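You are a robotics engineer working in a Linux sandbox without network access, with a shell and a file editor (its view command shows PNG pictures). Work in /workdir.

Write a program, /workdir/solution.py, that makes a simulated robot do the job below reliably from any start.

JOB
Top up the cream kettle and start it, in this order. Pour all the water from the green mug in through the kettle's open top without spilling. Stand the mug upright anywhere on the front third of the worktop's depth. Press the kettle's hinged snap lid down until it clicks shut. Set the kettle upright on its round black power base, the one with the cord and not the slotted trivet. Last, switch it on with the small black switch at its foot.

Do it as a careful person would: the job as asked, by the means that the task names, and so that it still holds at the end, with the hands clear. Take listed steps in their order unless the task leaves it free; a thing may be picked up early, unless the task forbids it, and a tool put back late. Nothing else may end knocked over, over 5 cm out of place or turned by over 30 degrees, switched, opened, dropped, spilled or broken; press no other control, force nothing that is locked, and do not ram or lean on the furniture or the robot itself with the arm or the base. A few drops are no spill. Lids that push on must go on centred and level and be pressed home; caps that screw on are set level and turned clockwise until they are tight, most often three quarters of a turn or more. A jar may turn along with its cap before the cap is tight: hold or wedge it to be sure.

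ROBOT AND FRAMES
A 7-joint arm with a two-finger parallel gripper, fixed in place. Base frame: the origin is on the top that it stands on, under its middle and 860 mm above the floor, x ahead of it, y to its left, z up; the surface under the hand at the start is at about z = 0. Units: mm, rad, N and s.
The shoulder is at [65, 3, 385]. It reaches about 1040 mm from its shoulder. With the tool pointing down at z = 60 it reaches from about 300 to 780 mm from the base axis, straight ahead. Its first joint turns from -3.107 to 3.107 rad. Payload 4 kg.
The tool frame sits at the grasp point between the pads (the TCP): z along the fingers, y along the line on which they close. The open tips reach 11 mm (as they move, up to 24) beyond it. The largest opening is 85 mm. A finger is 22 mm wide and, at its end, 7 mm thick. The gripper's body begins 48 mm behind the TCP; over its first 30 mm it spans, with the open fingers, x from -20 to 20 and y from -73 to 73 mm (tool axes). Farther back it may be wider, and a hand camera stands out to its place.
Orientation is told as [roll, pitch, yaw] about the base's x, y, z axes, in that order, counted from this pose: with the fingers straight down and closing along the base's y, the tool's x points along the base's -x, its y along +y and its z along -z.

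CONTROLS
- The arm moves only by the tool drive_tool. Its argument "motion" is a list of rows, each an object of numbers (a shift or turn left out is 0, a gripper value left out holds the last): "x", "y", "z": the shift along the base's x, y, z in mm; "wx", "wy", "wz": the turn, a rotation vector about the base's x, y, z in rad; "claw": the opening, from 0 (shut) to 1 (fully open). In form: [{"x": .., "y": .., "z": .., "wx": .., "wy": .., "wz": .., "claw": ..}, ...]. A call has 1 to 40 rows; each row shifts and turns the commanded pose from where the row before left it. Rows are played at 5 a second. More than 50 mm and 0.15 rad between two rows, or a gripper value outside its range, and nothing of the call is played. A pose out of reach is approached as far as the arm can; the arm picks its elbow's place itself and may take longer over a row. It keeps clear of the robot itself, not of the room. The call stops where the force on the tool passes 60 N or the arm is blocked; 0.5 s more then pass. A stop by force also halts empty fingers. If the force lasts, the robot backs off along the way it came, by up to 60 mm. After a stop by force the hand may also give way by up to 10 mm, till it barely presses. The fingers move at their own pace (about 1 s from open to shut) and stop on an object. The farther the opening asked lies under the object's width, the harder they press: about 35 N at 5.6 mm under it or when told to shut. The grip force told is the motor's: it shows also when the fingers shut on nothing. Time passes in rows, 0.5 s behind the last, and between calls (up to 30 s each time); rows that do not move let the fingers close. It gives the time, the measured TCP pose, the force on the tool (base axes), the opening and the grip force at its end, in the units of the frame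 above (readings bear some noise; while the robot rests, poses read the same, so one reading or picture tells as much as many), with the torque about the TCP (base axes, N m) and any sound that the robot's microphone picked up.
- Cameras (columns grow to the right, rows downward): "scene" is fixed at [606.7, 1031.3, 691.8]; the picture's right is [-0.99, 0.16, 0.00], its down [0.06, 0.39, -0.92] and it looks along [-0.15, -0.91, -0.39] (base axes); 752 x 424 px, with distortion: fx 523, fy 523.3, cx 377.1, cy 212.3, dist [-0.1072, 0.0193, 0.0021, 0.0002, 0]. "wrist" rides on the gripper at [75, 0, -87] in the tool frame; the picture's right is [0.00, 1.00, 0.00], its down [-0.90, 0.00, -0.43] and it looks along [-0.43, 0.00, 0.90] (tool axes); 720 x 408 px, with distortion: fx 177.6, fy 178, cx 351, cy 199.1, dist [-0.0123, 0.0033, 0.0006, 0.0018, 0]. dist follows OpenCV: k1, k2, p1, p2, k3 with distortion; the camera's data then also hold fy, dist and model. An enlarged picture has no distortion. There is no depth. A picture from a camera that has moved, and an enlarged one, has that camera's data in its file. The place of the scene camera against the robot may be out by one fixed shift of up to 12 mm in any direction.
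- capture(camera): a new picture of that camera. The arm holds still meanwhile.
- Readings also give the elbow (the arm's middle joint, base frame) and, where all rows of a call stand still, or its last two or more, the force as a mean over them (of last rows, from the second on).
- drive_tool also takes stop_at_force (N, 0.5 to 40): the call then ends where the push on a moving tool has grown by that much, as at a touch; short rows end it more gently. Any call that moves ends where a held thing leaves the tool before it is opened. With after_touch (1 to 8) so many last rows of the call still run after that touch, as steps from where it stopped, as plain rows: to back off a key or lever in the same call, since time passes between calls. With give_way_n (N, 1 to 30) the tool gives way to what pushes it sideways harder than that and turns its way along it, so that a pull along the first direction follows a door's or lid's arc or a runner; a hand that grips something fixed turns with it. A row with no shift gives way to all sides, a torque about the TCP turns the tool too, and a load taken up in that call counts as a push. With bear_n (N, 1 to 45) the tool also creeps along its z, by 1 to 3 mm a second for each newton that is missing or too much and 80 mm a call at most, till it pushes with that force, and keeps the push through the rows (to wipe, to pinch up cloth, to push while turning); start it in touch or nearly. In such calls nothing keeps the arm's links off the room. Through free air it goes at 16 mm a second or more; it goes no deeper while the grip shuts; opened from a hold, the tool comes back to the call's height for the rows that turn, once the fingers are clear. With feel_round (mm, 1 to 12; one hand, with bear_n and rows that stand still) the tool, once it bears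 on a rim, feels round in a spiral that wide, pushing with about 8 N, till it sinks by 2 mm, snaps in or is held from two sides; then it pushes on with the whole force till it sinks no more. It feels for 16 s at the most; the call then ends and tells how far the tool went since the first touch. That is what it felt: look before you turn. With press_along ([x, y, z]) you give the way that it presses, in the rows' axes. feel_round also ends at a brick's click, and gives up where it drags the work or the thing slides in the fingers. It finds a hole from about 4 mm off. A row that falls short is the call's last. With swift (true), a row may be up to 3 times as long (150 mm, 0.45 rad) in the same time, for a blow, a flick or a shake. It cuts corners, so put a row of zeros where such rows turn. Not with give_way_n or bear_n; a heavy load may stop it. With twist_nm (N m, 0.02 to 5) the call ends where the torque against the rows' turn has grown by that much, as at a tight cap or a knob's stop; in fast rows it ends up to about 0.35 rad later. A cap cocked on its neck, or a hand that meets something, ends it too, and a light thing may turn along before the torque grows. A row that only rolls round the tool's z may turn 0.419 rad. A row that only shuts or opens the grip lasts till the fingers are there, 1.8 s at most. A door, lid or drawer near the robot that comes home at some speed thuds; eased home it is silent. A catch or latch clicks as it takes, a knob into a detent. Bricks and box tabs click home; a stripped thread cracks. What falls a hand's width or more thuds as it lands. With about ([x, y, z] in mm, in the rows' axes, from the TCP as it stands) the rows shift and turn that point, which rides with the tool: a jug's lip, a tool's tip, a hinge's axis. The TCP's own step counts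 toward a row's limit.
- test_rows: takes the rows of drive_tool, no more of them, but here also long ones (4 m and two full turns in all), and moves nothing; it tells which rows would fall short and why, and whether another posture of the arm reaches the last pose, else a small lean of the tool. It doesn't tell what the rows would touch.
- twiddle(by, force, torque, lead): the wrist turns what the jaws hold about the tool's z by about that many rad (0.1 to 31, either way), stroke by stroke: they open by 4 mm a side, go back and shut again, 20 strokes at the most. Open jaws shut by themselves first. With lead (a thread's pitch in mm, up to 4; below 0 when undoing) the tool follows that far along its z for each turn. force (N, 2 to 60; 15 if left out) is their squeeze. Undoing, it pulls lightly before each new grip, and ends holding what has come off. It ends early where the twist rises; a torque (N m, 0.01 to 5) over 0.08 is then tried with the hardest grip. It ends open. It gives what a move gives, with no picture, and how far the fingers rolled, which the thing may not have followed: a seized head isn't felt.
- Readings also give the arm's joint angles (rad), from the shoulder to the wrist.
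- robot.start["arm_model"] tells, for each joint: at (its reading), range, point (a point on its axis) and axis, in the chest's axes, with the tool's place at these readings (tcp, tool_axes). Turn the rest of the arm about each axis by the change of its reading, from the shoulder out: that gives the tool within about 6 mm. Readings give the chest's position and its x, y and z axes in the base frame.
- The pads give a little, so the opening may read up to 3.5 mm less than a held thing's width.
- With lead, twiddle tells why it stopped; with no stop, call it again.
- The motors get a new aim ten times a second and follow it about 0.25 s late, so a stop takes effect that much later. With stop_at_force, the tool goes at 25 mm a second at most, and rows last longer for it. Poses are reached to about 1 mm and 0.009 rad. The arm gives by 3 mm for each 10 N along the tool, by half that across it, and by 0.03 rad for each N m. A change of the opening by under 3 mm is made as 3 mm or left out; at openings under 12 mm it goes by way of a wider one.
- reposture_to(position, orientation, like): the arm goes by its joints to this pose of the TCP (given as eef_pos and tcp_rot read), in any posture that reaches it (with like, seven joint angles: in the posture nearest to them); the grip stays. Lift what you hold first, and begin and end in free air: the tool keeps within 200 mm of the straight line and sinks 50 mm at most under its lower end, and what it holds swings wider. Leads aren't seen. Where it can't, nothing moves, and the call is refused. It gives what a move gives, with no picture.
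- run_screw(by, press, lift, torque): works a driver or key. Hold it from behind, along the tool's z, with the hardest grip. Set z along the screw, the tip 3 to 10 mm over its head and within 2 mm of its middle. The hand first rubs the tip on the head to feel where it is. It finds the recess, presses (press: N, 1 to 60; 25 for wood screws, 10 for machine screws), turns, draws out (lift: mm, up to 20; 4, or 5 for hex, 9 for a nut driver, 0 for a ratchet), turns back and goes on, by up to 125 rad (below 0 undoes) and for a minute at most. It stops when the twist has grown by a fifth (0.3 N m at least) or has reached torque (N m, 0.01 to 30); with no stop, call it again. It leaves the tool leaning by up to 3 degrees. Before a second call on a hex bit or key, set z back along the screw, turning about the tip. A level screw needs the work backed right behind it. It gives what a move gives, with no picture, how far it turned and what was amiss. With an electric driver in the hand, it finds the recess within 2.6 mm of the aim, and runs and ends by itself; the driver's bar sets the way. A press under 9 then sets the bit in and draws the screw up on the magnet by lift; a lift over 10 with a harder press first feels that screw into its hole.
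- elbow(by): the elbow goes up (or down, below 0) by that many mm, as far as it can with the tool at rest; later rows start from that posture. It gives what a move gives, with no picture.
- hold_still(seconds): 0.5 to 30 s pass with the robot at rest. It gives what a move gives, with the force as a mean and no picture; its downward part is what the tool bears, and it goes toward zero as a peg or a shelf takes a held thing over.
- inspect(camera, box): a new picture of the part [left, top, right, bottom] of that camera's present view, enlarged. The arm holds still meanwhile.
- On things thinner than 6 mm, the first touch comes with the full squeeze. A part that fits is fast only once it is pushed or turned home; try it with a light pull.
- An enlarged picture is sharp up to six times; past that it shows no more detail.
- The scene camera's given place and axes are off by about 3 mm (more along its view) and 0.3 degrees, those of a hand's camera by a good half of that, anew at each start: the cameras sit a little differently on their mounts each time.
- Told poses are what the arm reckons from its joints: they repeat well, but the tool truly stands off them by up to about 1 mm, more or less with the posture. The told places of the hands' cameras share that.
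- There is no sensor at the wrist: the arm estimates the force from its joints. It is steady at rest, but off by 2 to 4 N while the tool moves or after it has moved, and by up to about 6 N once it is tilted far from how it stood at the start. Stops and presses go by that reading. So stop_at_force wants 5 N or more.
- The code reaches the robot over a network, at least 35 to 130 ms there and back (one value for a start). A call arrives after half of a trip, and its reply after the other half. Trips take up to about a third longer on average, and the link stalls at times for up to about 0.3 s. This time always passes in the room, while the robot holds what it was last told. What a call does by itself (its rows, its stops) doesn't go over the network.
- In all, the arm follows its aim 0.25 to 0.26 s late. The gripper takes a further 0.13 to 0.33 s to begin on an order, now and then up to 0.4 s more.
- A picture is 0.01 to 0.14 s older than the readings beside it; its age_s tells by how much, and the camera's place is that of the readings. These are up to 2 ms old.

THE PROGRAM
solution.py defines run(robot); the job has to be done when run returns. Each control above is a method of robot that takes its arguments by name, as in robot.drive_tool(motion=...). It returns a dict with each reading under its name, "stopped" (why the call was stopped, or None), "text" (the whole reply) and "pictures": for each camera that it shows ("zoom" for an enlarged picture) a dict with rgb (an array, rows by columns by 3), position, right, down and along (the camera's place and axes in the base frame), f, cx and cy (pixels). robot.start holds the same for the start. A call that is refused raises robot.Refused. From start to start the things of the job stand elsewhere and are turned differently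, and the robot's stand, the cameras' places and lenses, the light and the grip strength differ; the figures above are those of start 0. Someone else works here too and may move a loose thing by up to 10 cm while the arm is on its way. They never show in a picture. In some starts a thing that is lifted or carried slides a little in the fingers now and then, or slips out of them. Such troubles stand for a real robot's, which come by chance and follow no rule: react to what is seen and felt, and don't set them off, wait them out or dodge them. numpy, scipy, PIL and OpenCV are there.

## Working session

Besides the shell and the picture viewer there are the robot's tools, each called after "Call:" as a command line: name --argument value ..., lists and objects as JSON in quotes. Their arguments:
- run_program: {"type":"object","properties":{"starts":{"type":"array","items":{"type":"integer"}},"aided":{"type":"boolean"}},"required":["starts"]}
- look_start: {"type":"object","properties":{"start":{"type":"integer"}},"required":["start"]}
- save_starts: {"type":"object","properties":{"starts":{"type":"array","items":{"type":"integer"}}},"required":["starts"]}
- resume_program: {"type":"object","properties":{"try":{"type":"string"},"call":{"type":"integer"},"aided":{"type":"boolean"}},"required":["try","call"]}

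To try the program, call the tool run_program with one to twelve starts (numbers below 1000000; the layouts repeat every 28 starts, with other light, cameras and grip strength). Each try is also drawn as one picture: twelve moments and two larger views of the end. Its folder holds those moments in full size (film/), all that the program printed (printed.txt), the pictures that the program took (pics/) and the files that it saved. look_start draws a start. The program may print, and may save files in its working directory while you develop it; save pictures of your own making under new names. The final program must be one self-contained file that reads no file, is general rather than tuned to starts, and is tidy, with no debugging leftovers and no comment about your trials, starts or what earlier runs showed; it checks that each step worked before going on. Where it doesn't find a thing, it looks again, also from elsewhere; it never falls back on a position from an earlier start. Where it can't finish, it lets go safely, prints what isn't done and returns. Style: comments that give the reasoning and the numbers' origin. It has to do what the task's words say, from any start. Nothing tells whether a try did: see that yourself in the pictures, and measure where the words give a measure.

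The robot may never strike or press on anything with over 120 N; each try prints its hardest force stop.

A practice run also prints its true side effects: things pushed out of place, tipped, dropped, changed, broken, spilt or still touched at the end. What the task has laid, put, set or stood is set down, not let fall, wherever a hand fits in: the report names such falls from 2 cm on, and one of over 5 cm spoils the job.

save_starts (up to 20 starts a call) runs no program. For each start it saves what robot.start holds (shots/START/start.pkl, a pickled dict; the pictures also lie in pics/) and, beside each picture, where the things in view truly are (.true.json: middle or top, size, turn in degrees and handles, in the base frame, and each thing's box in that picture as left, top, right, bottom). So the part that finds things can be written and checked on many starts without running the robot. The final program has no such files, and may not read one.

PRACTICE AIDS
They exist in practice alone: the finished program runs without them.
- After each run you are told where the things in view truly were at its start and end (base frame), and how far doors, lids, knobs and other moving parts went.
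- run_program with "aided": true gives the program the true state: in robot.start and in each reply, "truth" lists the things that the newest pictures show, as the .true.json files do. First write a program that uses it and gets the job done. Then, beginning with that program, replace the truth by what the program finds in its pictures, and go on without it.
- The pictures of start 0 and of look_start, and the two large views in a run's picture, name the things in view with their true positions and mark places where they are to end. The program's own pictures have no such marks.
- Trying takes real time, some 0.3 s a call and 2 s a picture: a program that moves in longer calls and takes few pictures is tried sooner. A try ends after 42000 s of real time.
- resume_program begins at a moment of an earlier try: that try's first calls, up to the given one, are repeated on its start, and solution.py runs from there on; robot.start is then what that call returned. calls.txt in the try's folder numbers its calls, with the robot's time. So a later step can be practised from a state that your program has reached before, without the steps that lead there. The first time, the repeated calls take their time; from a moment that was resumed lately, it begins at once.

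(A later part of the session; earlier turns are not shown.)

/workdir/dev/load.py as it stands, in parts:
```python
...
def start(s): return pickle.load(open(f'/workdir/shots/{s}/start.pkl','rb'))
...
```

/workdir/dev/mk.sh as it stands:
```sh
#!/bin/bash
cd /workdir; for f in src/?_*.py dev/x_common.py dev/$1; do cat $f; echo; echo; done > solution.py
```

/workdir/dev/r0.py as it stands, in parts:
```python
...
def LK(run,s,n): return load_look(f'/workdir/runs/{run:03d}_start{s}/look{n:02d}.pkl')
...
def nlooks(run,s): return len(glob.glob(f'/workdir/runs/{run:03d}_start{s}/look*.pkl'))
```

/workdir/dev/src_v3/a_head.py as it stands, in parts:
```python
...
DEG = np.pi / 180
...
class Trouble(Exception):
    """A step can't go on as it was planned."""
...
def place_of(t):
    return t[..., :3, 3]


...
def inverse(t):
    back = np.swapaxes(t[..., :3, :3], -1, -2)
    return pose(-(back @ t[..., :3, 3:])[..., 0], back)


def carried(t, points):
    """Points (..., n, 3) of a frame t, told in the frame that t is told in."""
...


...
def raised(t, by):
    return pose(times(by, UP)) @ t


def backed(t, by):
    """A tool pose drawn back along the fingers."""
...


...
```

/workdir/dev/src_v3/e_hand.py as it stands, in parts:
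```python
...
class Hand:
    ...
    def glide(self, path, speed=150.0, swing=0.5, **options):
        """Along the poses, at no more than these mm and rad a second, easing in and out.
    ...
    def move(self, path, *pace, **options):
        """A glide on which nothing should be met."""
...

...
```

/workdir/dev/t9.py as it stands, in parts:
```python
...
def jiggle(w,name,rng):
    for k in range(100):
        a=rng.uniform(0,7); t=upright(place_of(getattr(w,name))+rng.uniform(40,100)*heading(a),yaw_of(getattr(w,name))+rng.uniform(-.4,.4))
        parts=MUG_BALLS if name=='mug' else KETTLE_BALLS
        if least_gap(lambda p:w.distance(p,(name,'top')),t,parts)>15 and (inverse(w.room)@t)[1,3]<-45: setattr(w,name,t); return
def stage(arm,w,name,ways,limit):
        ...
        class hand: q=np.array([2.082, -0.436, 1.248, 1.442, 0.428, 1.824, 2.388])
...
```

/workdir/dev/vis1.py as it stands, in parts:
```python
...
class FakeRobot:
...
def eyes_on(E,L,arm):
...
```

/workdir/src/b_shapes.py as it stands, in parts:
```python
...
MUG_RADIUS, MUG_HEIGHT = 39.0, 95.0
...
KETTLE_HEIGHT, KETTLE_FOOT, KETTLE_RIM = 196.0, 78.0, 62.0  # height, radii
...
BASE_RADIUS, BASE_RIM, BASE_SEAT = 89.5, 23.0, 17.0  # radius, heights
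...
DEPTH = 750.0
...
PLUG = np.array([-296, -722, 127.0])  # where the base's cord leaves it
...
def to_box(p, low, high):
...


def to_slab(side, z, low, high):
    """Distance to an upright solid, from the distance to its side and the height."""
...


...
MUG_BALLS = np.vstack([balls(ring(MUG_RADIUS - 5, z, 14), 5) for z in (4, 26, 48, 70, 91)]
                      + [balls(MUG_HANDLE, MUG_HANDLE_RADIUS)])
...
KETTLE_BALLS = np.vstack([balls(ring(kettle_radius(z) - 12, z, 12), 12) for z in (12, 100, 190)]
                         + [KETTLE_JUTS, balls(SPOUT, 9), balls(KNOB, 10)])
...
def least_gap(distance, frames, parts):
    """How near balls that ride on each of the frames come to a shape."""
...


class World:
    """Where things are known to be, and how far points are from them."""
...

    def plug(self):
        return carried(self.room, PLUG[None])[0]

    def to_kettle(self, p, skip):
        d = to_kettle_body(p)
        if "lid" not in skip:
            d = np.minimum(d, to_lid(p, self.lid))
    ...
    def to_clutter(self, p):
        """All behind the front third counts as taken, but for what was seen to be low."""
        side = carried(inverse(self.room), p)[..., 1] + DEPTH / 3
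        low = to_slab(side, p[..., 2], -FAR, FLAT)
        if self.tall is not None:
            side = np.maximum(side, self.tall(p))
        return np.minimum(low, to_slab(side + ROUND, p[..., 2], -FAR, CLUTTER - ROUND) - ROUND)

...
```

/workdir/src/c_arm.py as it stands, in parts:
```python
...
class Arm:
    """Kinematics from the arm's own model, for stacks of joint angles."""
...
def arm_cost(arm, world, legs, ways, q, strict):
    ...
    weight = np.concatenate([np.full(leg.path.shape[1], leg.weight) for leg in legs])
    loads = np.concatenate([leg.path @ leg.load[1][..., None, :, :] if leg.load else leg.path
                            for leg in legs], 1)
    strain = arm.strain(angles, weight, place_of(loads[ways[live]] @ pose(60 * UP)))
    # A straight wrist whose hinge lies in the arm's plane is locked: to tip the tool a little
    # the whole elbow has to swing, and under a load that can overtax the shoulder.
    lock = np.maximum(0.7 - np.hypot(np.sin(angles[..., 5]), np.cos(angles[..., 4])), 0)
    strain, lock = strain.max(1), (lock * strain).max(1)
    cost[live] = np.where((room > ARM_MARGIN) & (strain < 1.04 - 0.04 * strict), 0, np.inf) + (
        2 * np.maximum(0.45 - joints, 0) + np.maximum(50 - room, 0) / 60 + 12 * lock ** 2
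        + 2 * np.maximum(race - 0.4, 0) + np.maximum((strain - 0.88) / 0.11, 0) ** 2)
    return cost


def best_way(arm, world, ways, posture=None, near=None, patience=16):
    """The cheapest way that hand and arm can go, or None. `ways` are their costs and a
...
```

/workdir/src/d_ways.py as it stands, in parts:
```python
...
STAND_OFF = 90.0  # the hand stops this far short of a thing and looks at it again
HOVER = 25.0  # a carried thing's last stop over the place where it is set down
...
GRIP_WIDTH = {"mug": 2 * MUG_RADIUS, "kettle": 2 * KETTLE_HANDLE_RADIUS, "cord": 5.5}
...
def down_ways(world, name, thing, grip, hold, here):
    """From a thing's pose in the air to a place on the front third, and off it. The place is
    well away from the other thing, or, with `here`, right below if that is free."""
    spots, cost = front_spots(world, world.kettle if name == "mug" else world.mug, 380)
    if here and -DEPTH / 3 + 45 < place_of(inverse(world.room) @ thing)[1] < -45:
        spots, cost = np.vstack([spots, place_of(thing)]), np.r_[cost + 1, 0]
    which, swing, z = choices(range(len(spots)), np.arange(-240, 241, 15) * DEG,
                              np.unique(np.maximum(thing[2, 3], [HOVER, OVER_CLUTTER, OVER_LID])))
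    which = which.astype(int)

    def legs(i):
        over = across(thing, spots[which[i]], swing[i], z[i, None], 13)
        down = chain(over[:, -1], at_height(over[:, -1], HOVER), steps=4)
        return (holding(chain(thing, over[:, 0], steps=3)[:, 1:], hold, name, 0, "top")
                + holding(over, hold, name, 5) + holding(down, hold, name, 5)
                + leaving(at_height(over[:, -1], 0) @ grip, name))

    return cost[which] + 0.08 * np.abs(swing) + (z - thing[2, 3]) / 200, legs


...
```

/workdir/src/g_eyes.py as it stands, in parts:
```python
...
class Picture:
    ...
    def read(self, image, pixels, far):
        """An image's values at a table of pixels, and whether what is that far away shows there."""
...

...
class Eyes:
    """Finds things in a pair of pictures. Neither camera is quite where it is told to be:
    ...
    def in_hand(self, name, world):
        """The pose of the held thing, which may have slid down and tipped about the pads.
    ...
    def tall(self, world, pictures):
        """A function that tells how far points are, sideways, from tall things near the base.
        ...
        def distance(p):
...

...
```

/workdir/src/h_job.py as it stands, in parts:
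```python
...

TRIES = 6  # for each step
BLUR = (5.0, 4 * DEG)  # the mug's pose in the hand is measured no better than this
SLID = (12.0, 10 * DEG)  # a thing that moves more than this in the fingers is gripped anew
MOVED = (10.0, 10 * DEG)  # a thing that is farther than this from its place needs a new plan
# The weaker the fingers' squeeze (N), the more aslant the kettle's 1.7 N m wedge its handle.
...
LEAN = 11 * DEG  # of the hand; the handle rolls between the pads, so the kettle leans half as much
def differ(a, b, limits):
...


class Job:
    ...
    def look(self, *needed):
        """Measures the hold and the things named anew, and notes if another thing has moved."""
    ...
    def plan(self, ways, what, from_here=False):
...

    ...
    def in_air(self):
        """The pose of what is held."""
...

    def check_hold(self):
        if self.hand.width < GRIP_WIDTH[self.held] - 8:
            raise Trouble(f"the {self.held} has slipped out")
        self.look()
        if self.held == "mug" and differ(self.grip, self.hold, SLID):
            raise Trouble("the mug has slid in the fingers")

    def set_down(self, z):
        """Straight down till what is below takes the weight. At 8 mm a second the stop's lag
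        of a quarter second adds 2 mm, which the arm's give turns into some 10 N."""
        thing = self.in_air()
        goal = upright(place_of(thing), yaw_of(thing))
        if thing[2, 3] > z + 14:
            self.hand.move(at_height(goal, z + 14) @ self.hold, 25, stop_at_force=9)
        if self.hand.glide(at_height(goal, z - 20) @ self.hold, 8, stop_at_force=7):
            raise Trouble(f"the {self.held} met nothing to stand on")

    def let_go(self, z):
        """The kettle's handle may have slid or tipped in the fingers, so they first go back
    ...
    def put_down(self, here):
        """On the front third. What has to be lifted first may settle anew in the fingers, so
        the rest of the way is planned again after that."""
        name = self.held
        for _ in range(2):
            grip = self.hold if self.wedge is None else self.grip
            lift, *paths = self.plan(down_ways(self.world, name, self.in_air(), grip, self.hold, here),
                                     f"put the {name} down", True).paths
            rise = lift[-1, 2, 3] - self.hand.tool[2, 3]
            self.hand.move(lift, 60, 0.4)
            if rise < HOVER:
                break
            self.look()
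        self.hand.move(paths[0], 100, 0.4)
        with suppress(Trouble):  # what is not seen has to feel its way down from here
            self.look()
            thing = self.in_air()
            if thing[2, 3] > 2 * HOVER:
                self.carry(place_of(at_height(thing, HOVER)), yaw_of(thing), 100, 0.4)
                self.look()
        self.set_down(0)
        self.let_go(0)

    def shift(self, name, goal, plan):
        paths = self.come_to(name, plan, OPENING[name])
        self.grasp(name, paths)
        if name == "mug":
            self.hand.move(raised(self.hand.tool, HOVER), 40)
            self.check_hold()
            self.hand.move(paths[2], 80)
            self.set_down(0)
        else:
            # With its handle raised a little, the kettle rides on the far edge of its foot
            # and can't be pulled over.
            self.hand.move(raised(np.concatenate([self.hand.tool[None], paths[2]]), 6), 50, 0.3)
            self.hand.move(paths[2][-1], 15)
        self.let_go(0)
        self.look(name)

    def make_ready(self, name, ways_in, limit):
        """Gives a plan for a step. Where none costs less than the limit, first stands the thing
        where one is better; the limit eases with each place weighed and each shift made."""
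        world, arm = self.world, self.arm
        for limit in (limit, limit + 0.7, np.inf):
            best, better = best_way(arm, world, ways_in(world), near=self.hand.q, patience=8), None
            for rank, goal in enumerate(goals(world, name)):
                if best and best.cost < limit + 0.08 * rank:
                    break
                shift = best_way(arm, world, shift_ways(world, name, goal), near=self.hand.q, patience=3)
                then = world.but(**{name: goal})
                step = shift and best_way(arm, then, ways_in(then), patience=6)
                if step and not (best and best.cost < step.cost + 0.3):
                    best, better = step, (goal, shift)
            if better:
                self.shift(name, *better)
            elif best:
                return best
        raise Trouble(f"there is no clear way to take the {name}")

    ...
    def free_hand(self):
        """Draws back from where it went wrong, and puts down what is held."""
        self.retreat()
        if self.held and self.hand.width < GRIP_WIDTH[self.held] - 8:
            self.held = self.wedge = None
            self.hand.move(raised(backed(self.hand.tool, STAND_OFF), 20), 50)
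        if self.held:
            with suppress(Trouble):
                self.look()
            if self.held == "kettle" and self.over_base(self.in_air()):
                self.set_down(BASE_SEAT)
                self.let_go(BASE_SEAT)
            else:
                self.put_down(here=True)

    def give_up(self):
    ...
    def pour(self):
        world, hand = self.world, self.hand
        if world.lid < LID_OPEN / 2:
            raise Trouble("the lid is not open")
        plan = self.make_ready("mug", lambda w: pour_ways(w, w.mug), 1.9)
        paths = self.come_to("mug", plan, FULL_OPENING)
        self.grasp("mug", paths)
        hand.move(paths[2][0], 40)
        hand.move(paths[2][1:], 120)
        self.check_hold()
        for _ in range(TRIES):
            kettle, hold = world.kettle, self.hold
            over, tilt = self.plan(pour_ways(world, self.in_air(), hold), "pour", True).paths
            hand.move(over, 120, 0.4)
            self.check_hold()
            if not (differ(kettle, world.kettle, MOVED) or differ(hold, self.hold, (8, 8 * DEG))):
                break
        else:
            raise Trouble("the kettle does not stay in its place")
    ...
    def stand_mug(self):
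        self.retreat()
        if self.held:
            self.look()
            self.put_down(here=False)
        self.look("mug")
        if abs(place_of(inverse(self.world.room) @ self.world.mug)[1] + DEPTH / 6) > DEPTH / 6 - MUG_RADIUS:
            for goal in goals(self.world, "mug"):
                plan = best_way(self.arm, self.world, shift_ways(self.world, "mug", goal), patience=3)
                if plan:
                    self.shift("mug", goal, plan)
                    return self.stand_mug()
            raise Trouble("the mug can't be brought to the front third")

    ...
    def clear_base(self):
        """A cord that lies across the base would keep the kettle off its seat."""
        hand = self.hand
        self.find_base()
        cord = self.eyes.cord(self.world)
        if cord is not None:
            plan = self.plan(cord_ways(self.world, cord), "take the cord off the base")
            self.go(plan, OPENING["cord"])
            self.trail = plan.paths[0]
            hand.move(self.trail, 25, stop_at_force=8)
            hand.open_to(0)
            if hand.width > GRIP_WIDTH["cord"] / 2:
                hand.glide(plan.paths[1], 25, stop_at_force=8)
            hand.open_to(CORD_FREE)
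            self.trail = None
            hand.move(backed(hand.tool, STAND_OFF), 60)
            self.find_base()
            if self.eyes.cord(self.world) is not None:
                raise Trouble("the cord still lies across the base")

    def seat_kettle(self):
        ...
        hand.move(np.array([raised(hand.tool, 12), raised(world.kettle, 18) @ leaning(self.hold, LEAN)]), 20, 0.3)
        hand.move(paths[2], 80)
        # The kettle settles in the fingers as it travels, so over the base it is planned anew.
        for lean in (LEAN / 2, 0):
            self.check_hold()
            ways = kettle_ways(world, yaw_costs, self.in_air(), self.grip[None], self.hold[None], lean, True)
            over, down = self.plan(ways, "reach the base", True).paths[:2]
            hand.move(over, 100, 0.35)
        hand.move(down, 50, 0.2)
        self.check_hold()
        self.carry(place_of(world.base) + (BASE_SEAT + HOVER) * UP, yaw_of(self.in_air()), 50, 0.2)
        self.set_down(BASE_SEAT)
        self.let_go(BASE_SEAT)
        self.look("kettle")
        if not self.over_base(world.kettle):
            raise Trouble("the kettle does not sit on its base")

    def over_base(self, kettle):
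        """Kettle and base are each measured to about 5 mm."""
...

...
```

```bash
cd /workdir && cp -r src dev/src_v4 && python3 - <<'PY'
import re
def sub(f,a,b,n=1):
    s=open(f).read(); assert s.count(a)==n,(f,a,s.count(a)); open(f,'w').write(s.replace(a,b))
J='src/h_job.py'
sub(J,"hand.glide(plan.paths[1], 25, stop_at_force=8)","hand.glide(plan.paths[1], 25, stop_at_force=15)")
sub('src/c_arm.py',"strain < 1.04 - 0.04 * strict","strain < 1.16 - 0.1 * strict")
sub(J,"TRIES = 6  # for each step","TRIES = 10  # for each step")
sub(J,'''SLID = (12.0, 10 * DEG)  # a thing that moves more than this in the fingers is gripped anew
''','''# A thing that shifts or turns more than this in the fingers is gripped anew. The kettle always
# swings some 15 degrees round its handle as it comes to rest on a finger.
SLID = {"mug": (12.0, 13 * DEG), "kettle": (14.0, 28 * DEG)}
''')
sub(J,'''    def check_hold(self):
        if self.hand.width < GRIP_WIDTH[self.held] - 8:
            raise Trouble(f"the {self.held} has slipped out")
        self.look()
        if self.held == "mug" and differ(self.grip, self.hold, SLID):
            raise Trouble("the mug has slid in the fingers")
''','''    def lost(self):
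        return self.hand.width < GRIP_WIDTH[self.held] - 8

    def check_hold(self, may_slide=False):
        if self.lost():
            raise Trouble(f"the {self.held} has slipped out")
        self.look()
        turn, shift = np.linalg.norm((self.hold - self.grip)[:3, 2:], axis=0)  # of the fingers' line
        if not may_slide and np.greater((shift, turn), SLID[self.held]).any():
            raise Trouble(f"the {self.held} has slid in the fingers")
''')
sub(J,'''            self.hand.move(paths[2], 80)
            self.set_down(0)
''','''            self.hand.move(paths[2], 80)
            self.check_hold(may_slide=True)
            self.set_down(0)
''')
sub(J,'''        for limit in (limit, limit + 0.7, np.inf):
            best, better = best_way(arm, world, ways_in(world), near=self.hand.q, patience=8), None
''','''        for limit, patience in ((limit, 8), (limit + 0.7, 40), (np.inf, 40)):
            best, better = best_way(arm, world, ways_in(world), near=self.hand.q, patience=patience), None
''')
sub(J,'''        if self.held and self.hand.width < GRIP_WIDTH[self.held] - 8:
            self.held''','''        if self.held and self.lost():
            self.held''')
sub(J,'''            if self.held == "kettle" and self.over_base(self.in_air()):
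                self.set_down(BASE_SEAT)
                self.let_go(BASE_SEAT)
            else:
                self.put_down(here=True)
''','''            thing, stood = self.in_air(), getattr(self.world, self.held)
            if self.held == "kettle" and self.over_base(thing):
                self.set_down(BASE_SEAT)
            elif np.linalg.norm(place_of(thing) - place_of(raised(stood, HOVER / 2))) < 45:
                self.set_down(stood[2, 3])
            else:
                self.put_down(here=True)
''')
sub(J,'''            raise Trouble(f"the {self.held} met nothing to stand on")
''','''            raise Trouble(f"the {self.held} met nothing to stand on")
        self.let_go(z)
''')
sub(J,'''        self.set_down(0)
        self.let_go(0)

    def shift''','''        self.set_down(0)

    def shift''')
sub(J,'''            self.hand.move(paths[2][-1], 15)
        self.let_go(0)
''','''            self.hand.move(paths[2][-1], 15)
            self.let_go(0)
''')
sub(J,'''        self.set_down(BASE_SEAT)
        self.let_go(BASE_SEAT)
        self.look("kettle")''','''        self.set_down(BASE_SEAT)
        self.look("kettle")''')
sub(J,'''        hand.move(paths[2][0], 40)
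        hand.move(paths[2][1:], 120)
''','''        hand.move(paths[2][0], 40)
        self.check_hold()
        hand.move(paths[2][1:], 120)
''')
sub(J,'''        hand.move(paths[2], 80)
        # The kettle settles in the fingers as it travels, so over the base it is planned anew.
        for lean in (LEAN / 2, 0):
            self.check_hold()
''','''        self.check_hold()
        hand.move(paths[2], 80)
        # The kettle settles in the fingers as it travels, so over the base it is planned anew.
        for lean in (LEAN / 2, 0):
            self.check_hold(may_slide=not lean)
''')
sub(J,'''        hand.move(down, 50, 0.2)
        self.check_hold()
''','''        hand.move(down, 50, 0.2)
        self.check_hold(may_slide=True)
''')
B='src/b_shapes.py'
sub(B,'''        """All behind the front third counts as taken, but for what was seen to be low."""
        side = carried(inverse(self.room), p)[..., 1] + DEPTH / 3
        low''','''        """All behind the front third counts as taken, but for what was seen to be low. Around
        a mug or kettle that reaches into it, there is room as far back as that thing goes."""
        def to_back(q):
            return carried(inverse(self.room), q)[..., 1] + DEPTH / 3

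        side = back = to_back(p)
        for thing, parts, around in ((self.mug, MUG_BALLS, 110), (self.kettle, KETTLE_BALLS, 170)):
            if thing is not None:
                reach = np.clip(12 - least_gap(to_back, thing, parts), 0, 130)
                out = np.linalg.norm((p - place_of(thing))[..., :2], axis=-1)
                side = np.maximum(side, np.minimum(back + reach, around - out))
        low''')
sub(B,'''    def plug(self):
        return carried(self.room, PLUG[None])[0]
''','''    def plug(self):
        return carried(self.room, PLUG[None])[0]

    def on_front_third(self, thing, radius):
        return abs(place_of(inverse(self.room) @ thing)[1] + DEPTH / 6) < DEPTH / 6 - radius
''')
sub('src/d_ways.py','''    if here and -DEPTH / 3 + 45 < place_of(inverse(world.room) @ thing)[1] < -45:
''','''    if here and world.on_front_third(thing, 6 + (MUG_RADIUS if name == "mug" else KETTLE_FOOT)):
''')
sub(J,'''        if abs(place_of(inverse(self.world.room) @ self.world.mug)[1] + DEPTH / 6) > DEPTH / 6 - MUG_RADIUS:
''','''        if not self.world.on_front_third(self.world.mug, MUG_RADIUS):
''')
PY
cat dev/v23.py; cat dev/r0.py | head -40; cat dev/load.py
```

```text
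exec(open('/workdir/dev/r0.py').read())
import re
name=sys.argv[1]; rows=[]
for d in sorted(sum([glob.glob('/workdir/runs/%s*'%a) for a in sys.argv[2:]],[])):
    run,s=map(int,re.findall(r'(\d+)_start(\d+)',d)[0]); arm=Arm(start(s%28))
    for n in range(1,nlooks(run,s)+1):
        L=LK(run,s,n)
        for c in L['calls']:
            if c[0]=='in_hand' and c[1]==name:
                E=Eyes(FakeRobot(),None); E.__dict__.update(L['state']); E.mounts=list(E.mounts); eyes_on(E,L,arm)
                w=World(); w.__dict__.update(c[5]); t0=time.time(); p=E.in_hand(name,w); t=c[6] if c[6] is not None else c[2]
                def err(p):
                    if p is None: return np.full(6,99.)
                    a=inverse(t)@p; tc=place_of(inverse(t)@L['tool']); return np.r_[carried(a,tc[None])[0]-tc,turn_vector(a[:3,:3])/DEG]
                e,e0=err(p),err(c[4]); rows.append(np.r_[e,e0,E.match.quality,time.time()-t0])
                if np.abs(e[:3]).max()>8 or np.abs(e[3:5]).max()>5 or (name=='kettle' and abs(e[5])>6) or E.match.quality<.2: print(run,s,n,L['by'][-3:-1],'new',e.round(),'old',e0.round(),'q %.2f'%E.match.quality,E.match.lengths.round(),'truth' if c[6] is not None else 'guess')
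R=np.array(rows); print(len(R),'med/90/max new',*[np.percentile(np.abs(R[:,:6]),k,0).round(1) for k in(50,90,100)],'\n old',*[np.percentile(np.abs(R[:,6:12]),k,0).round(1) for k in(50,90,100)],'q',np.percentile(R[:,12],[0,10,50]),'t',R[:,13].mean())
exec(open('/workdir/dev/vis1.py').read())
def LK(run,s,n): return load_look(f'/workdir/runs/{run:03d}_start{s}/look{n:02d}.pkl')
def world_of(L,s,k=0):
    c=[c for c in L['calls'] if c[0] in('find','in_hand')][k]; w=true_world(s); w.__dict__.update(c[5]); w.tall=w.tall if w.base is not None else None; return w,c
def nlooks(run,s): return len(glob.glob(f'/workdir/runs/{run:03d}_start{s}/look*.pkl'))
import sys,glob,pickle,time,json; sys.path.insert(0,'/workdir/dev')
for _f in sorted(glob.glob('/workdir/src/?_*.py')): exec(compile(open(_f).read(),_f,'exec'))
import truth as TR
np.set_printoptions(precision=2,suppress=True,linewidth=170)
def true_pose(t,off):
    y=t['yaw']*DEG; p=np.array(t['centre'])-off*heading(y); p[2]=0; return upright(p,y)
def true_world(s):
    T=TR.things(s); c,U,V=TR.roomT(s); w=World()
    w.room=upright(c+8*U+9*V,np.arctan2(U[1],U[0])); w.mug=true_pose(T['mug'],19); w.kettle=true_pose(T['kettle'],31.33)
    b=np.array(T['kettle base']['top']); b[2]=0; w.base=upright(b,0)
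    def tall(p):
        P=carried(inverse(w.room),p)*[1,1,0]
        d=np.minimum(to_line(P,np.array([[-330,-462,0],[-258,-453,0.]]))-47,to_line(P,np.array([[-330,-348,0],[-278,-358,0.]]))-47)
        d=np.minimum(d,np.minimum(to_line(P,np.array([[-410,-482,0],[-330,-462,0.]])),to_line(P,np.array([[-430,-320,0],[-330,-348,0.]])))-30)
        d=np.minimum(d,to_line(P,np.array([[-500,-450,0],[-505,-335,0.]]))-40)
        return np.minimum(d,330-np.linalg.norm((p-place_of(w.base))[...,:2],axis=-1))
    w.tall=tall
    return w
def start(s): return pickle.load(open(f'/workdir/shots/{s}/start.pkl','rb'))
def hp(t): # heading and dip of the tool
    z=t[:3,2]; return round(np.arctan2(z[1],z[0])/DEG),round(-np.arcsin(z[2])/DEG)
def why(arm,w,ways,n=600):
    cost,f=ways; i=np.random.default_rng(0).choice(len(cost),min(n,len(cost)),replace=False); legs=f(i)
    for k,leg in enumerate(legs):
        re=arm.in_reach(leg.path)
        h=least_gap(lambda p:w.distance(p,leg.touch),leg.path,hand_balls(leg.opening))>leg.margin
        print(' leg',k,'reach',re.mean(0),'\n    hand',h.mean(0))
        if leg.load:
            parts,held,touch=leg.load
            print('    load',(least_gap(lambda p:w.distance(p,touch),leg.path@np.broadcast_to(held,(len(i),4,4))[:,None],parts)>leg.margin).mean(0))
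    print(' all',(spare_room(arm,w,legs)>0).mean())
```

```bash
cd /workdir && export OMP_NUM_THREADS=1 OPENBLAS_NUM_THREADS=1 && cat > dev/v24.py <<'PY'
exec(open('/workdir/dev/r0.py').read())
import re
name=sys.argv[1]
for d in sorted(sum([glob.glob('/workdir/runs/%s*'%a) for a in sys.argv[2:]],[])):
    run,s=map(int,re.findall(r'(\d+)_start(\d+)',d)[0]); arm=Arm(start(s%28)); out=[]; grip=None
    for n in range(1,nlooks(run,s)+1):
        L=LK(run,s,n)
        for c in L['calls']:
            if c[0]=='find' and c[1]==name and L['by'][-2]=='come_to' and c[4] is not None: grip=inverse(c[4])@backed(L['tool'],-STAND_OFF); out.append('|')
            if c[0]=='in_hand' and c[1]==name:
                E=Eyes(FakeRobot(),None); E.__dict__.update(L['state']); E.mounts=list(E.mounts); eyes_on(E,L,arm)
                w=World(); w.__dict__.update(c[5]); p=E.in_hand(name,w)
                if p is None: out.append('None'); continue
                turn,shift=np.linalg.norm((inverse(p)@L['tool']-grip)[:3,2:],axis=0); out.append('%.0f/%.0f(%.2f)'%(shift,turn/DEG,E.match.quality))
    print(run,s,*out,flush=True)
PY
python3 dev/v24.py kettle 039 > /tmp/k.txt & python3 dev/v24.py mug 039 > /tmp/m.txt; wait; cat /tmp/k.txt /tmp/m.txt
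```

```text
39 588 | | | | | | 7/9(0.22) 8/9(0.17) 8/10(0.20) 8/9(0.17) 7/7(0.23) 8/9(0.26) | 6/10(0.21) 5/10(0.18) 6/9(0.19) 6/10(0.17) 6/10(0.18) 7/9(0.15)
39 589 | | | | | | 10/10(0.24) 11/11(0.27) 11/9(0.28) |
39 590 | | | | | 11/13(0.30) 12/17(0.26) 12/15(0.28) |
39 593 | | | | | | | 9/9(0.21) 9/11(0.25) 10/8(0.25) |
39 594 | | | | | | | | 30/41(0.26) 30/41(0.27) 34/41(0.34) 33/39(0.33) | | 8/11(0.23) 8/11(0.22) 10/14(0.21) 10/16(0.20)
39 595 | | | | | | 5/9(0.23) 5/9(0.24) 5/6(0.23) |
39 598 | | | | | | | | 5/10(0.21) 13/6(0.20) 5/3(0.26) |
39 601 | | | | | | 6/9(0.21) 7/10(0.21) 6/9(0.18) 6/13(0.15) 6/12(0.16) 10/7(0.22) 10/7(0.23)
39 602 | | | | 8/12(0.20) 9/12(0.19) 8/12(0.18) |
39 606 | | | | | 5/9(0.25) 6/8(0.17) 6/3(0.19) |
39 629 | | | | | | | | 9/8(0.20) 13/10(0.23) 13/7(0.21)
39 630 | | | | | 12/11(0.32) 11/13(0.27) 11/12(0.26) |
39 588 | 3/1(0.38) | 1/1(0.26) 2/2(0.31) 3/2(0.27) 3/1(0.28) 2/2(0.33) 1/2(0.28) 1/2(0.26) | | | | |
39 589 | 2/1(0.31) | 4/2(0.32) 4/2(0.32) 4/1(0.30) 4/1(0.33) 4/2(0.32) 4/2(0.32) 4/2(0.31) | | | | |
39 590 | 2/1(0.28) 2/1(0.29) 3/2(0.26) 4/3(0.31) 8/13(0.33) 8/13(0.35) 8/13(0.36) | | | | |
39 593 | 1/2(0.30) 26/1(0.24) 26/2(0.27) 26/2(0.28) | 2/1(0.29) | 2/2(0.23) 1/3(0.23) 2/4(0.25) 2/4(0.29) 1/6(0.27) 1/6(0.27) 2/6(0.25) | | | | |
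39 594 | 2/1(0.35) 28/2(0.26) 28/3(0.32) 28/2(0.33) | 4/2(0.28) 5/2(0.27) 6/1(0.24) 6/27(0.25) 5/7(0.26) 5/7(0.25) | 23/3(0.25) 24/3(0.26) 24/3(0.27) 23/3(0.25) | 2/3(0.26) 2/2(0.26) 2/3(0.24) 3/14(0.26) 2/14(0.26) 2/15(0.24) | 6/7(0.32) 8/7(0.30) 8/2(0.28) 7/5(0.27) 6/4(0.30) 7/4(0.30) 6/4(0.28) | | | | |
39 595 | 1/1(0.30) | 2/0(0.30) 3/0(0.31) 3/6(0.32) 2/1(0.33) 2/1(0.36) 3/1(0.36) 3/1(0.34) | | | | |
39 598 | 4/0(0.34) | 2/1(0.31) | 1/1(0.31) | 1/0(0.34) 1/1(0.31) 1/1(0.32) 1/1(0.37) 1/1(0.37) 1/2(0.38) 1/2(0.36) | | | | |
39 601 | 3/1(0.37) | 3/1(0.31) 4/1(0.29) 4/1(0.29) 5/1(0.26) 4/1(0.30) 4/1(0.32) 3/1(0.30) | | | |
39 602 | 3/0(0.31) 3/1(0.31) 2/0(0.29) 2/1(0.34) 3/1(0.36) 3/1(0.36) 3/1(0.36) | | | |
39 606 | 1/1(0.27) 1/1(0.24) 2/1(0.22) 2/1(0.23) 2/4(0.28) 2/5(0.32) 2/4(0.31) | | | | |
39 629 | 22/2(0.27) 22/3(0.35) 22/3(0.36) | 1/1(0.38) | 24/4(0.25) 24/5(0.25) 25/5(0.28) 24/5(0.25) | 5/1(0.31) 5/1(0.33) 6/1(0.31) 6/1(0.33) 5/1(0.35) 4/1(0.33) 4/1(0.30) | | | | | | | |
39 630 | 4/0(0.26) 4/0(0.25) 4/1(0.23) 4/5(0.24) 5/29(0.30) 5/28(0.30) 5/29(0.29) | | | | |
```

```bash
cd /workdir && grep -n "in_hand mug\|TROUBLE\|LOOK" runs/039_start630/spy.txt | head -40 | cut -c1-200; echo; grep -n "in_hand mug\|TROUBLE" runs/039_start594/spy.txt | cut -c1-200;  grep -n "in_hand mug\|TROUBLE" runs/039_start590/spy.txt | cut -c1-200
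```

```text
1:    LOOK 1 call 2 run>run>survey
4:    LOOK 2 call 7 run>run>survey
6:    LOOK 3 call 9 run>survey>look
10:    LOOK 4 call 19 pour>come_to>look
17:    LOOK 5 call 26 pour>check_hold>look
18:    in_hand mug at [361  -2 336] chg [1 0 0] [ 0 -1  1] ERR - q 0.26 [2080  101] 0.1s tilt 1
21:    LOOK 6 call 29 pour>check_hold>look
22:    in_hand mug at [753  17 335] chg [0 1 0] [ 0  0 -1] ERR - q 0.25 [2065  118] 0.1s tilt 1
24:    LOOK 7 call 32 pour>check_hold>look
25:    in_hand mug at [752  71 347] chg [0 3 2] [ 2  4 -4] ERR - q 0.22 [2085  181] 1.7s tilt 47
28:    LOOK 8 call 36 run>pour>look
29:    in_hand mug at [752  64 389] chg [ 1  2 -4] [-3 38 17] ERR - q 0.21 [2075  244] 1.5s tilt 113
31:    LOOK 9 call 39 run>stand_mug>look
32:    in_hand mug at [754  15 335] chg [0 0 1] [0 0 0] ERR - q 0.31 [2065  107] 0.1s tilt 1
36:    LOOK 10 call 43 stand_mug>put_down>look
37:    in_hand mug at [357 -18 334] chg [0 0 1] [ 0  0 -1] ERR - q 0.29 [2075  164] 0.1s tilt 0
39:    LOOK 11 call 46 stand_mug>put_down>look
40:    in_hand mug at [356 -18  25] chg [0 0 1] [ 0  0 -1] ERR - q 0.29 [2075  124] 0.1s tilt 1
45:    LOOK 12 call 52 run>stand_mug>look
49:    LOOK 13 call 59 shut_lid>come_to>look
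54:    LOOK 14 call 64 run>shut_lid>look
57:    LOOK 15 call 67 shut_lid>come_to>look
66:    LOOK 16 call 80 clear_base>find_base>look
69:    LOOK 17 call 87 clear_base>find_base>look
75:    LOOK 18 call 92 shift>come_to>look
84:    LOOK 19 call 101 make_ready>shift>look
87:    LOOK 20 call 108 seat_kettle>come_to>look
94:    LOOK 21 call 115 seat_kettle>check_hold>look
98:    LOOK 22 call 118 seat_kettle>check_hold>look
103:    LOOK 23 call 122 seat_kettle>check_hold>look
112:    LOOK 24 call 131 run>seat_kettle>look
116:    LOOK 25 call 139 switch_on>come_to>look

19:    in_hand mug at [389  31  25] chg [ 2 -1  0] [-1 -1  1] ERR - q 0.35 [1995  441] 0.1s tilt 1
22:    TROUBLE a move was stopped: stopped in row 3: the force on the tool changed by as much as was asked; the commanded pose now lies on the row's line, as far along as the tool got
24:    in_hand mug at [381 -20   0] chg [  5   1 -27] [ 0 -2  6] ERR - q 0.29 [1985  339] 0.1s tilt 2
28:    in_hand mug at [381 -21  25] chg [0 0 0] [0 0 0] ERR - q 0.32 [2001  343] 0.1s tilt 1
33:    in_hand mug at [381 -21  25] chg [0 0 0] [0 0 0] ERR - q 0.33 [1984  349] 0.1s tilt 0
53:    in_hand mug at [379 -26 337] chg [-2 -3  1] [-2  1  0] ERR - q 0.27 [2244  403] 0.1s tilt 3
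57:    in_hand mug at [717   7 336] chg [-1 -1  1] [-1  0  1] ERR - q 0.27 [2188   74] 0.1s tilt 1
60:    in_hand mug at [749  47 310] chg [-2  0  0] [ 12  15 -20] ERR - q 0.22 [2168  136] 2.1s tilt 44
61:    TROUBLE the mug has slid in the fingers
64:    in_hand mug at [717   6 335] chg [ 0 -1  0] [-1  0 21] ERR - q 0.27 [2132   75] 1.5s tilt 1
69:    in_hand mug at [319 -19 335] chg [1 0 0] [ 0 -1  2] ERR - q 0.26 [2184  248] 0.1s tilt 2
72:    in_hand mug at [319 -21  24] chg [ 0 -2  0] [-1  0 24] ERR - q 0.24 [2188   58] 2.2s tilt 1
92:    in_hand mug at [319 -20 314] chg [  0   1 -22] [-3  1  2] ERR - q 0.25 [1880  154] 0.5s tilt 3
93:    TROUBLE the mug has slid in the fingers
95:    in_hand mug at [319 -20 314] chg [0 0 0] [ 0  0 -1] ERR - q 0.26 [1856  140] 0.1s tilt 3
100:    in_hand mug at [318 -19 313] chg [0 1 0] [1 0 1] ERR - q 0.27 [1855  120] 0.1s tilt 1
103:    in_hand mug at [319 -19  25] chg [0 2 0] [1 0 3] ERR - q 0.26 [1821  178] 0.1s tilt 1
123:    in_hand mug at [318 -19 335] chg [ 1 -2 -1] [-2  0 -1] ERR - q 0.27 [2276  258] 0.1s tilt 2
127:    in_hand mug at [710  14 333] chg [-2  0 -1] [-2  1  3] ERR - q 0.26 [2264  146] 0.1s tilt 2
130:    in_hand mug at [719  66 308] chg [-1  0 -1] [ -4 -11  13] ERR - q 0.24 [2212  132] 1.6s tilt 43
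131:    TROUBLE the mug has slid in the fingers
134:    in_hand mug at [711  14 335] chg [0 0 0] [ 0 -1  0] ERR - q 0.26 [2234  153] 0.1s tilt 2
139:    in_hand mug at [318 -20 335] chg [ 1 -1  0] [-1 -1 -1] ERR - q 0.26 [2276  181] 0.1s tilt 1
142:    in_hand mug at [319 -21  24] chg [ 1 -2  0] [-1 -1 -4] ERR - q 0.24 [2260  223] 1.5s tilt 2
162:    in_hand mug at [319 -18 336] chg [0 1 1] [-1  0 -1] ERR - q 0.32 [1656  236] 0.1s tilt 1
166:    in_hand mug at [703  17 330] chg [-1  3 -4] [ 0  0 -6] ERR - q 0.30 [1671   76] 0.1s tilt 1
169:    in_hand mug at [713  70 343] chg [-1 -1 -1] [ 0  3 -3] ERR - q 0.28 [1712  134] 0.1s tilt 45
173:    in_hand mug at [714  65 390] chg [ 3  1 -4] [-3  3 -1] ERR - q 0.26 [1901  211] 0.1s tilt 110
176:    in_hand mug at [704  12 332] chg [-1 -1  1] [0 0 0] ERR - q 0.29 [1927   66] 0.1s tilt 4
181:    in_hand mug at [317 -20 332] chg [ 0 -1  0] [0 0 0] ERR - q 0.30 [1924  227] 0.1s tilt 0
184:    in_hand mug at [317 -21  25] chg [ 0 -1  1] [0 0 2] ERR - q 0.28 [1912  253] 0.1s tilt 0
245:    TROUBLE the kettle is not seen in the hand
314:    TROUBLE there is no clear way to reach the base
466:    TROUBLE there is no clear way to take the kettle
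601:    TROUBLE there is no clear way to take the kettle
736:    TROUBLE there is no clear way to take the kettle
871:    TROUBLE there is no clear way to take the kettle
18:    in_hand mug at [402 -96 335] chg [ 0 -1  0] [ 0  0 -1] ERR - q 0.29 [2105   67] 0.1s tilt 1
22:    in_hand mug at [663  -3 334] chg [ 0 -1  0] [ 0 -1  1] ERR - q 0.29 [2105   91] 0.1s tilt 1
25:    in_hand mug at [680  47 359] chg [ 1  0 -1] [ 1 -1  0] ERR - q 0.26 [2115  142] 0.1s tilt 46
29:    in_hand mug at [682  45 401] chg [ 3  3 -5] [-2  2  0] ERR - q 0.31 [2105  142] 0.1s tilt 111
32:    in_hand mug at [663 -23 339] chg [  1 -22   3] [-13  -1  -1] ERR - q 0.33 [2247   86] 0.1s tilt 13
37:    in_hand mug at [285 -21 338] chg [0 0 0] [ 0  0 -2] ERR - q 0.36 [2240  182] 0.1s tilt 0
40:    in_hand mug at [285 -21  26] chg [0 0 0] [ 0  0 -2] ERR - q 0.35 [2225  171] 0.1s tilt 0
```

```bash
cd /workdir && export OMP_NUM_THREADS=1 OPENBLAS_NUM_THREADS=1 && sed -i 's/"kettle": (14.0, 28 \* DEG)/"kettle": (19.0, 28 * DEG)/' src/h_job.py && python3 - <<'PY'
s=open('dev/t9.py').read()
s=s.replace("""        if least_gap(lambda p:w.distance(p,(name,'top')),t,parts)>15 and""","""        if jit>=100:
            R=inverse(w.room); ok=least_gap(lambda p:np.minimum.reduce([w.distance(p,(name,'top','clutter')),to_box(carried(R,p),np.array([-560,-515,-50]),np.array([-195,-262,18])),to_slab(w.tall(p)+1000*(np.linalg.norm((p-place_of(w.base))[...,:2],axis=-1)>320)+0,p[...,2],0,95)]),t,parts)>5
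            if ok and (R@t)[1,3]<(R@getattr(w,name))[1,3]-40: setattr(w,name,t); print(name,place_of(R@t)[:2].round(),end=' '); return
        elif least_gap(lambda p:w.distance(p,(name,'top')),t,parts)>15 and""")
open('dev/t9.py','w').write(s)
PY
(timeout 560 python3 dev/t9.py 100 0 1 2 3 4 5 6 7 8 9 10 11 12 13 > /tmp/a.txt 2>&1 &  timeout 560 python3 dev/t9.py 100 14 15 16 17 18 19 20 21 22 23 24 25 26 27 > /tmp/b.txt 2>&1; wait); cat /tmp/a.txt /tmp/b.txt | cut -c1-260
```

```text
mug [-541. -156.] kettle [-261. -161.] 0 MUG shift 32mm 145deg c1.1 1.47 (-20, 22) x115 down 0.08 19s | lid 0.01 0.01 | yaws 32 KET shift 55mm 56deg c0.3 st 33.2 0.90 (90, 21) yaw -155 | sw 0.63 1s
mug [-520. -145.] kettle [-298. -175.] 1 MUG shift 20mm -104deg c1.0 1.46 (-30, 22) x115 down 0.56 24s | lid 0.01 0.01 | yaws 36 KET shift 93mm 105deg c0.5 st 32.1 0.90 (90, 21) yaw -155 | sw 0.63 1s
kettle [-185. -178.] 2 MUG shift 91mm -148deg c1.0 1.24 (-50, 22) x100 down 0.04 12s | lid 0.01 0.01 | yaws 14 KET shift 84mm 38deg c0.3 st 31.3 0.75 (90, 21) yaw -150 | sw 0.83 1s
mug [-409. -214.] kettle [-110. -174.] 3 MUG - 1.89 (10, 22) x65 down 0.04 7s | lid 0.01 0.01 | yaws 37 KET - st 32.8 0.78 (90, 21) yaw -140 | sw 0.39 1s
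kettle [-309. -144.] 4 MUG shift 36mm 51deg c1.1 1.74 (20, 14) x35 down 1.25 35s | lid 0.01 0.01 | yaws 35 KET shift 120mm 156deg c0.7 st 32.0 0.62 (90, 21) yaw -150 | sw 0.59 2s
mug [-486. -204.] 5 MUG shift 79mm 71deg c0.8 1.86 (40, 14) x115 down 0.67 35s | lid 0.01 0.01 | yaws 36 KET shift 96mm 109deg c0.5 st 31.0 0.68 (90, 21) yaw -170 | sw 0.64 1s
mug [-478. -131.] kettle [-163. -167.] 6 MUG shift 13mm 95deg c0.6 1.32 (-20, 22) x100 down 0.06 13s | lid 0.08 0.03 | yaws 22 KET shift 50mm 14deg c0.2 st 35.2 1.64 (90, 12) yaw -160 | sw 0.59 4s
mug [-454. -213.] kettle [-149. -180.] 7 MUG shift 88mm 66deg c0.6 1.76 (-170, 52) x115 down 0.07 46s | lid 0.10 0.01 | yaws 35 KET shift 68mm 94deg c0.5 st 33.6 1.61 (90, 21) yaw -175 | sw 0.55 3s
mug [-558. -216.] kettle [ -90. -175.] 8 MUG - 2.30 (50, 22) x100 down 0.15 7s | lid 0.19 0.10 | yaws 32 KET shift 111mm 17deg c0.2 st 33.3 0.87 (90, 21) yaw -155 | sw 0.63 1s
mug [-536. -172.] kettle [-303. -137.] 9 MUG - 1.26 (50, 22) x65 down 0.55 5s | lid 0.01 0.01 | yaws 32 KET shift 55mm -51deg c0.3 st 33.4 0.85 (90, 21) yaw -155 | sw 0.63 1s
mug [-480. -206.] 10 MUG shift 83mm 141deg c1.0 1.91 (-170, 52) x115 down 0.73 87s | lid 0.01 0.01 | yaws 35 KET shift 48mm -35deg c0.2 st 34.0 1.49 (90, 30) yaw -155 | sw 0.61 2s
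mug [-433. -157.] kettle [-224. -123.] 11 MUG - 0.57 (-40, 14) x35 down 0.09 1s | lid 0.01 0.01 | yaws 35 KET shift 5mm -70deg c0.4 st 31.6 0.62 (90, 21) yaw -155 | sw 0.63 1s
mug [-550.  -91.] kettle [-189. -177.] 12 MUG - 1.54 (-20, 22) x100 down 0.08 5s | lid 0.01 0.01 | yaws 36 KET shift 61mm 25deg c0.2 st 32.8 0.67 (90, 21) yaw -145 | sw 0.55 2s
mug [-441. -188.] kettle [-182. -132.] 13 MUG - 1.52 (150, 52) x5 down 0.10 3s | lid 0.52 0.10 | yaws 19 KET shift 106mm -42deg c0.4 + shift 0mm 0deg c0.1 st 33.0 1.74 (90, 30) yaw 175 | sw 0.65 2s
mug [-548. -165.] kettle [-143. -162.] 14 MUG - 1.95 (150, 52) x100 down 0.33 13s | lid 0.01 0.01 | yaws 35 KET - st 32.2 0.78 (90, 21) yaw -150 | sw 0.59 1s
mug [-555. -150.] kettle [-263. -150.] 15 MUG - 1.54 (-30, 22) x100 down 0.12 5s | lid 0.10 0.01 | yaws 32 KET shift 28mm 161deg c0.7 st 33.8 0.92 (90, 21) yaw -155 | sw 0.63 1s
mug [-557. -136.] kettle [-326. -143.] 16 MUG - 1.51 (-50, 14) x115 down 0.81 5s | lid 0.01 0.01 | yaws 36 KET shift 119mm -65deg c0.4 st 31.7 1.55 (90, 30) yaw 175 | sw 0.46 2s
mug [-490. -155.] kettle [ -74. -110.] 17 MUG shift 5mm 106deg c0.7 1.78 (30, 14) x115 down 0.18 18s | lid 0.19 0.14 | yaws 32 KET - st 33.7 0.86 (90, 21) yaw -155 | sw 0.63 1s
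mug [-540. -210.] kettle [-139. -114.] 18 MUG - 1.73 (170, 52) x5 down 0.09 6s | lid 0.27 0.04 | yaws 32 KET shift 56mm -128deg c1.1 st 34.8 1.84 (90, 12) yaw -155 | sw 0.81 3s
mug [-450. -203.] kettle [-285. -163.] 19 MUG - 1.47 (-40, 14) x100 down 0.25 5s | lid 0.01 0.01 | yaws 32 KET shift 6mm 56deg c0.4 st 34.3 1.05 (90, 21) yaw -155 | sw 0.63 1s
mug [-479. -138.] kettle [-268. -138.] 20 MUG - 1.08 (40, 14) x35 down 0.85 3s | lid 0.01 0.01 | yaws 37 KET shift 91mm 1deg c0.1 st 32.6 1.52 (90, 30) yaw -155 | sw 0.63 1s
mug [-576. -191.] kettle [-257. -131.] 21 MUG shift 91mm -12deg c0.7 1.02 (-50, 14) x35 down 0.93 11s | lid 0.01 0.01 | yaws 37 KET - st 30.9 1.00 (90, 21) yaw -170 | sw 0.64 1s
mug [-479. -149.] kettle [-268. -178.] 22 MUG shift 30mm -24deg c0.4 1.28 (-50, 14) x115 down 0.76 14s | lid 0.01 0.01 | yaws 37 KET shift 94mm 115deg c0.6 st 27.9 0.68 (90, 21) yaw -170 | sw 0.64 1s
mug [-443. -214.] kettle [-213. -153.] 23 MUG shift 100mm -53deg c0.7 0.57 (-50, 14) x35 down 0.20 10s | lid 0.01 0.01 | yaws 35 KET shift 29mm -76deg c0.4 st 31.5 0.59 (90, 21) yaw -155 | sw 0.63 2s
mug [-463. -118.] kettle [-237. -172.] 24 MUG - 1.71 (20, 14) x65 down 0.87 6s | lid 0.10 0.01 | yaws 35 KET shift 50mm 171deg c0.8 st 31.8 0.62 (90, 21) yaw -155 | sw 0.63 2s
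mug [-559. -146.] kettle [-325. -167.] 25 MUG - 1.24 (-50, 14) x115 down 0.46 3s | lid 0.01 0.01 | yaws 32 KET shift 61mm 80deg c0.4 st 34.1 1.03 (90, 21) yaw -150 | sw 0.59 1s
mug [-584. -223.] kettle [-180. -145.] 26 MUG - 1.83 (150, 52) x5 down 0.20 8s | lid 0.31 0.01 | yaws 32 KET shift 22mm 165deg c1.1 st 33.6 0.87 (90, 21) yaw -155 | sw 0.63 1s
mug [-479. -114.] kettle [-295.  -99.] 27 MUG shift 22mm -54deg c0.6 0.58 (-40, 14) x35 down 0.69 10s | lid 0.01 0.01 | yaws 35 KET shift 80mm -62deg c0.5 st 31.3 0.89 (90, 21) yaw -155 | sw 0.63 1s
```

```bash
cd /workdir && dev/mk.sh log.py && python3 -c "import ast;ast.parse(open('solution.py').read())"
```

```text
(no output)
```

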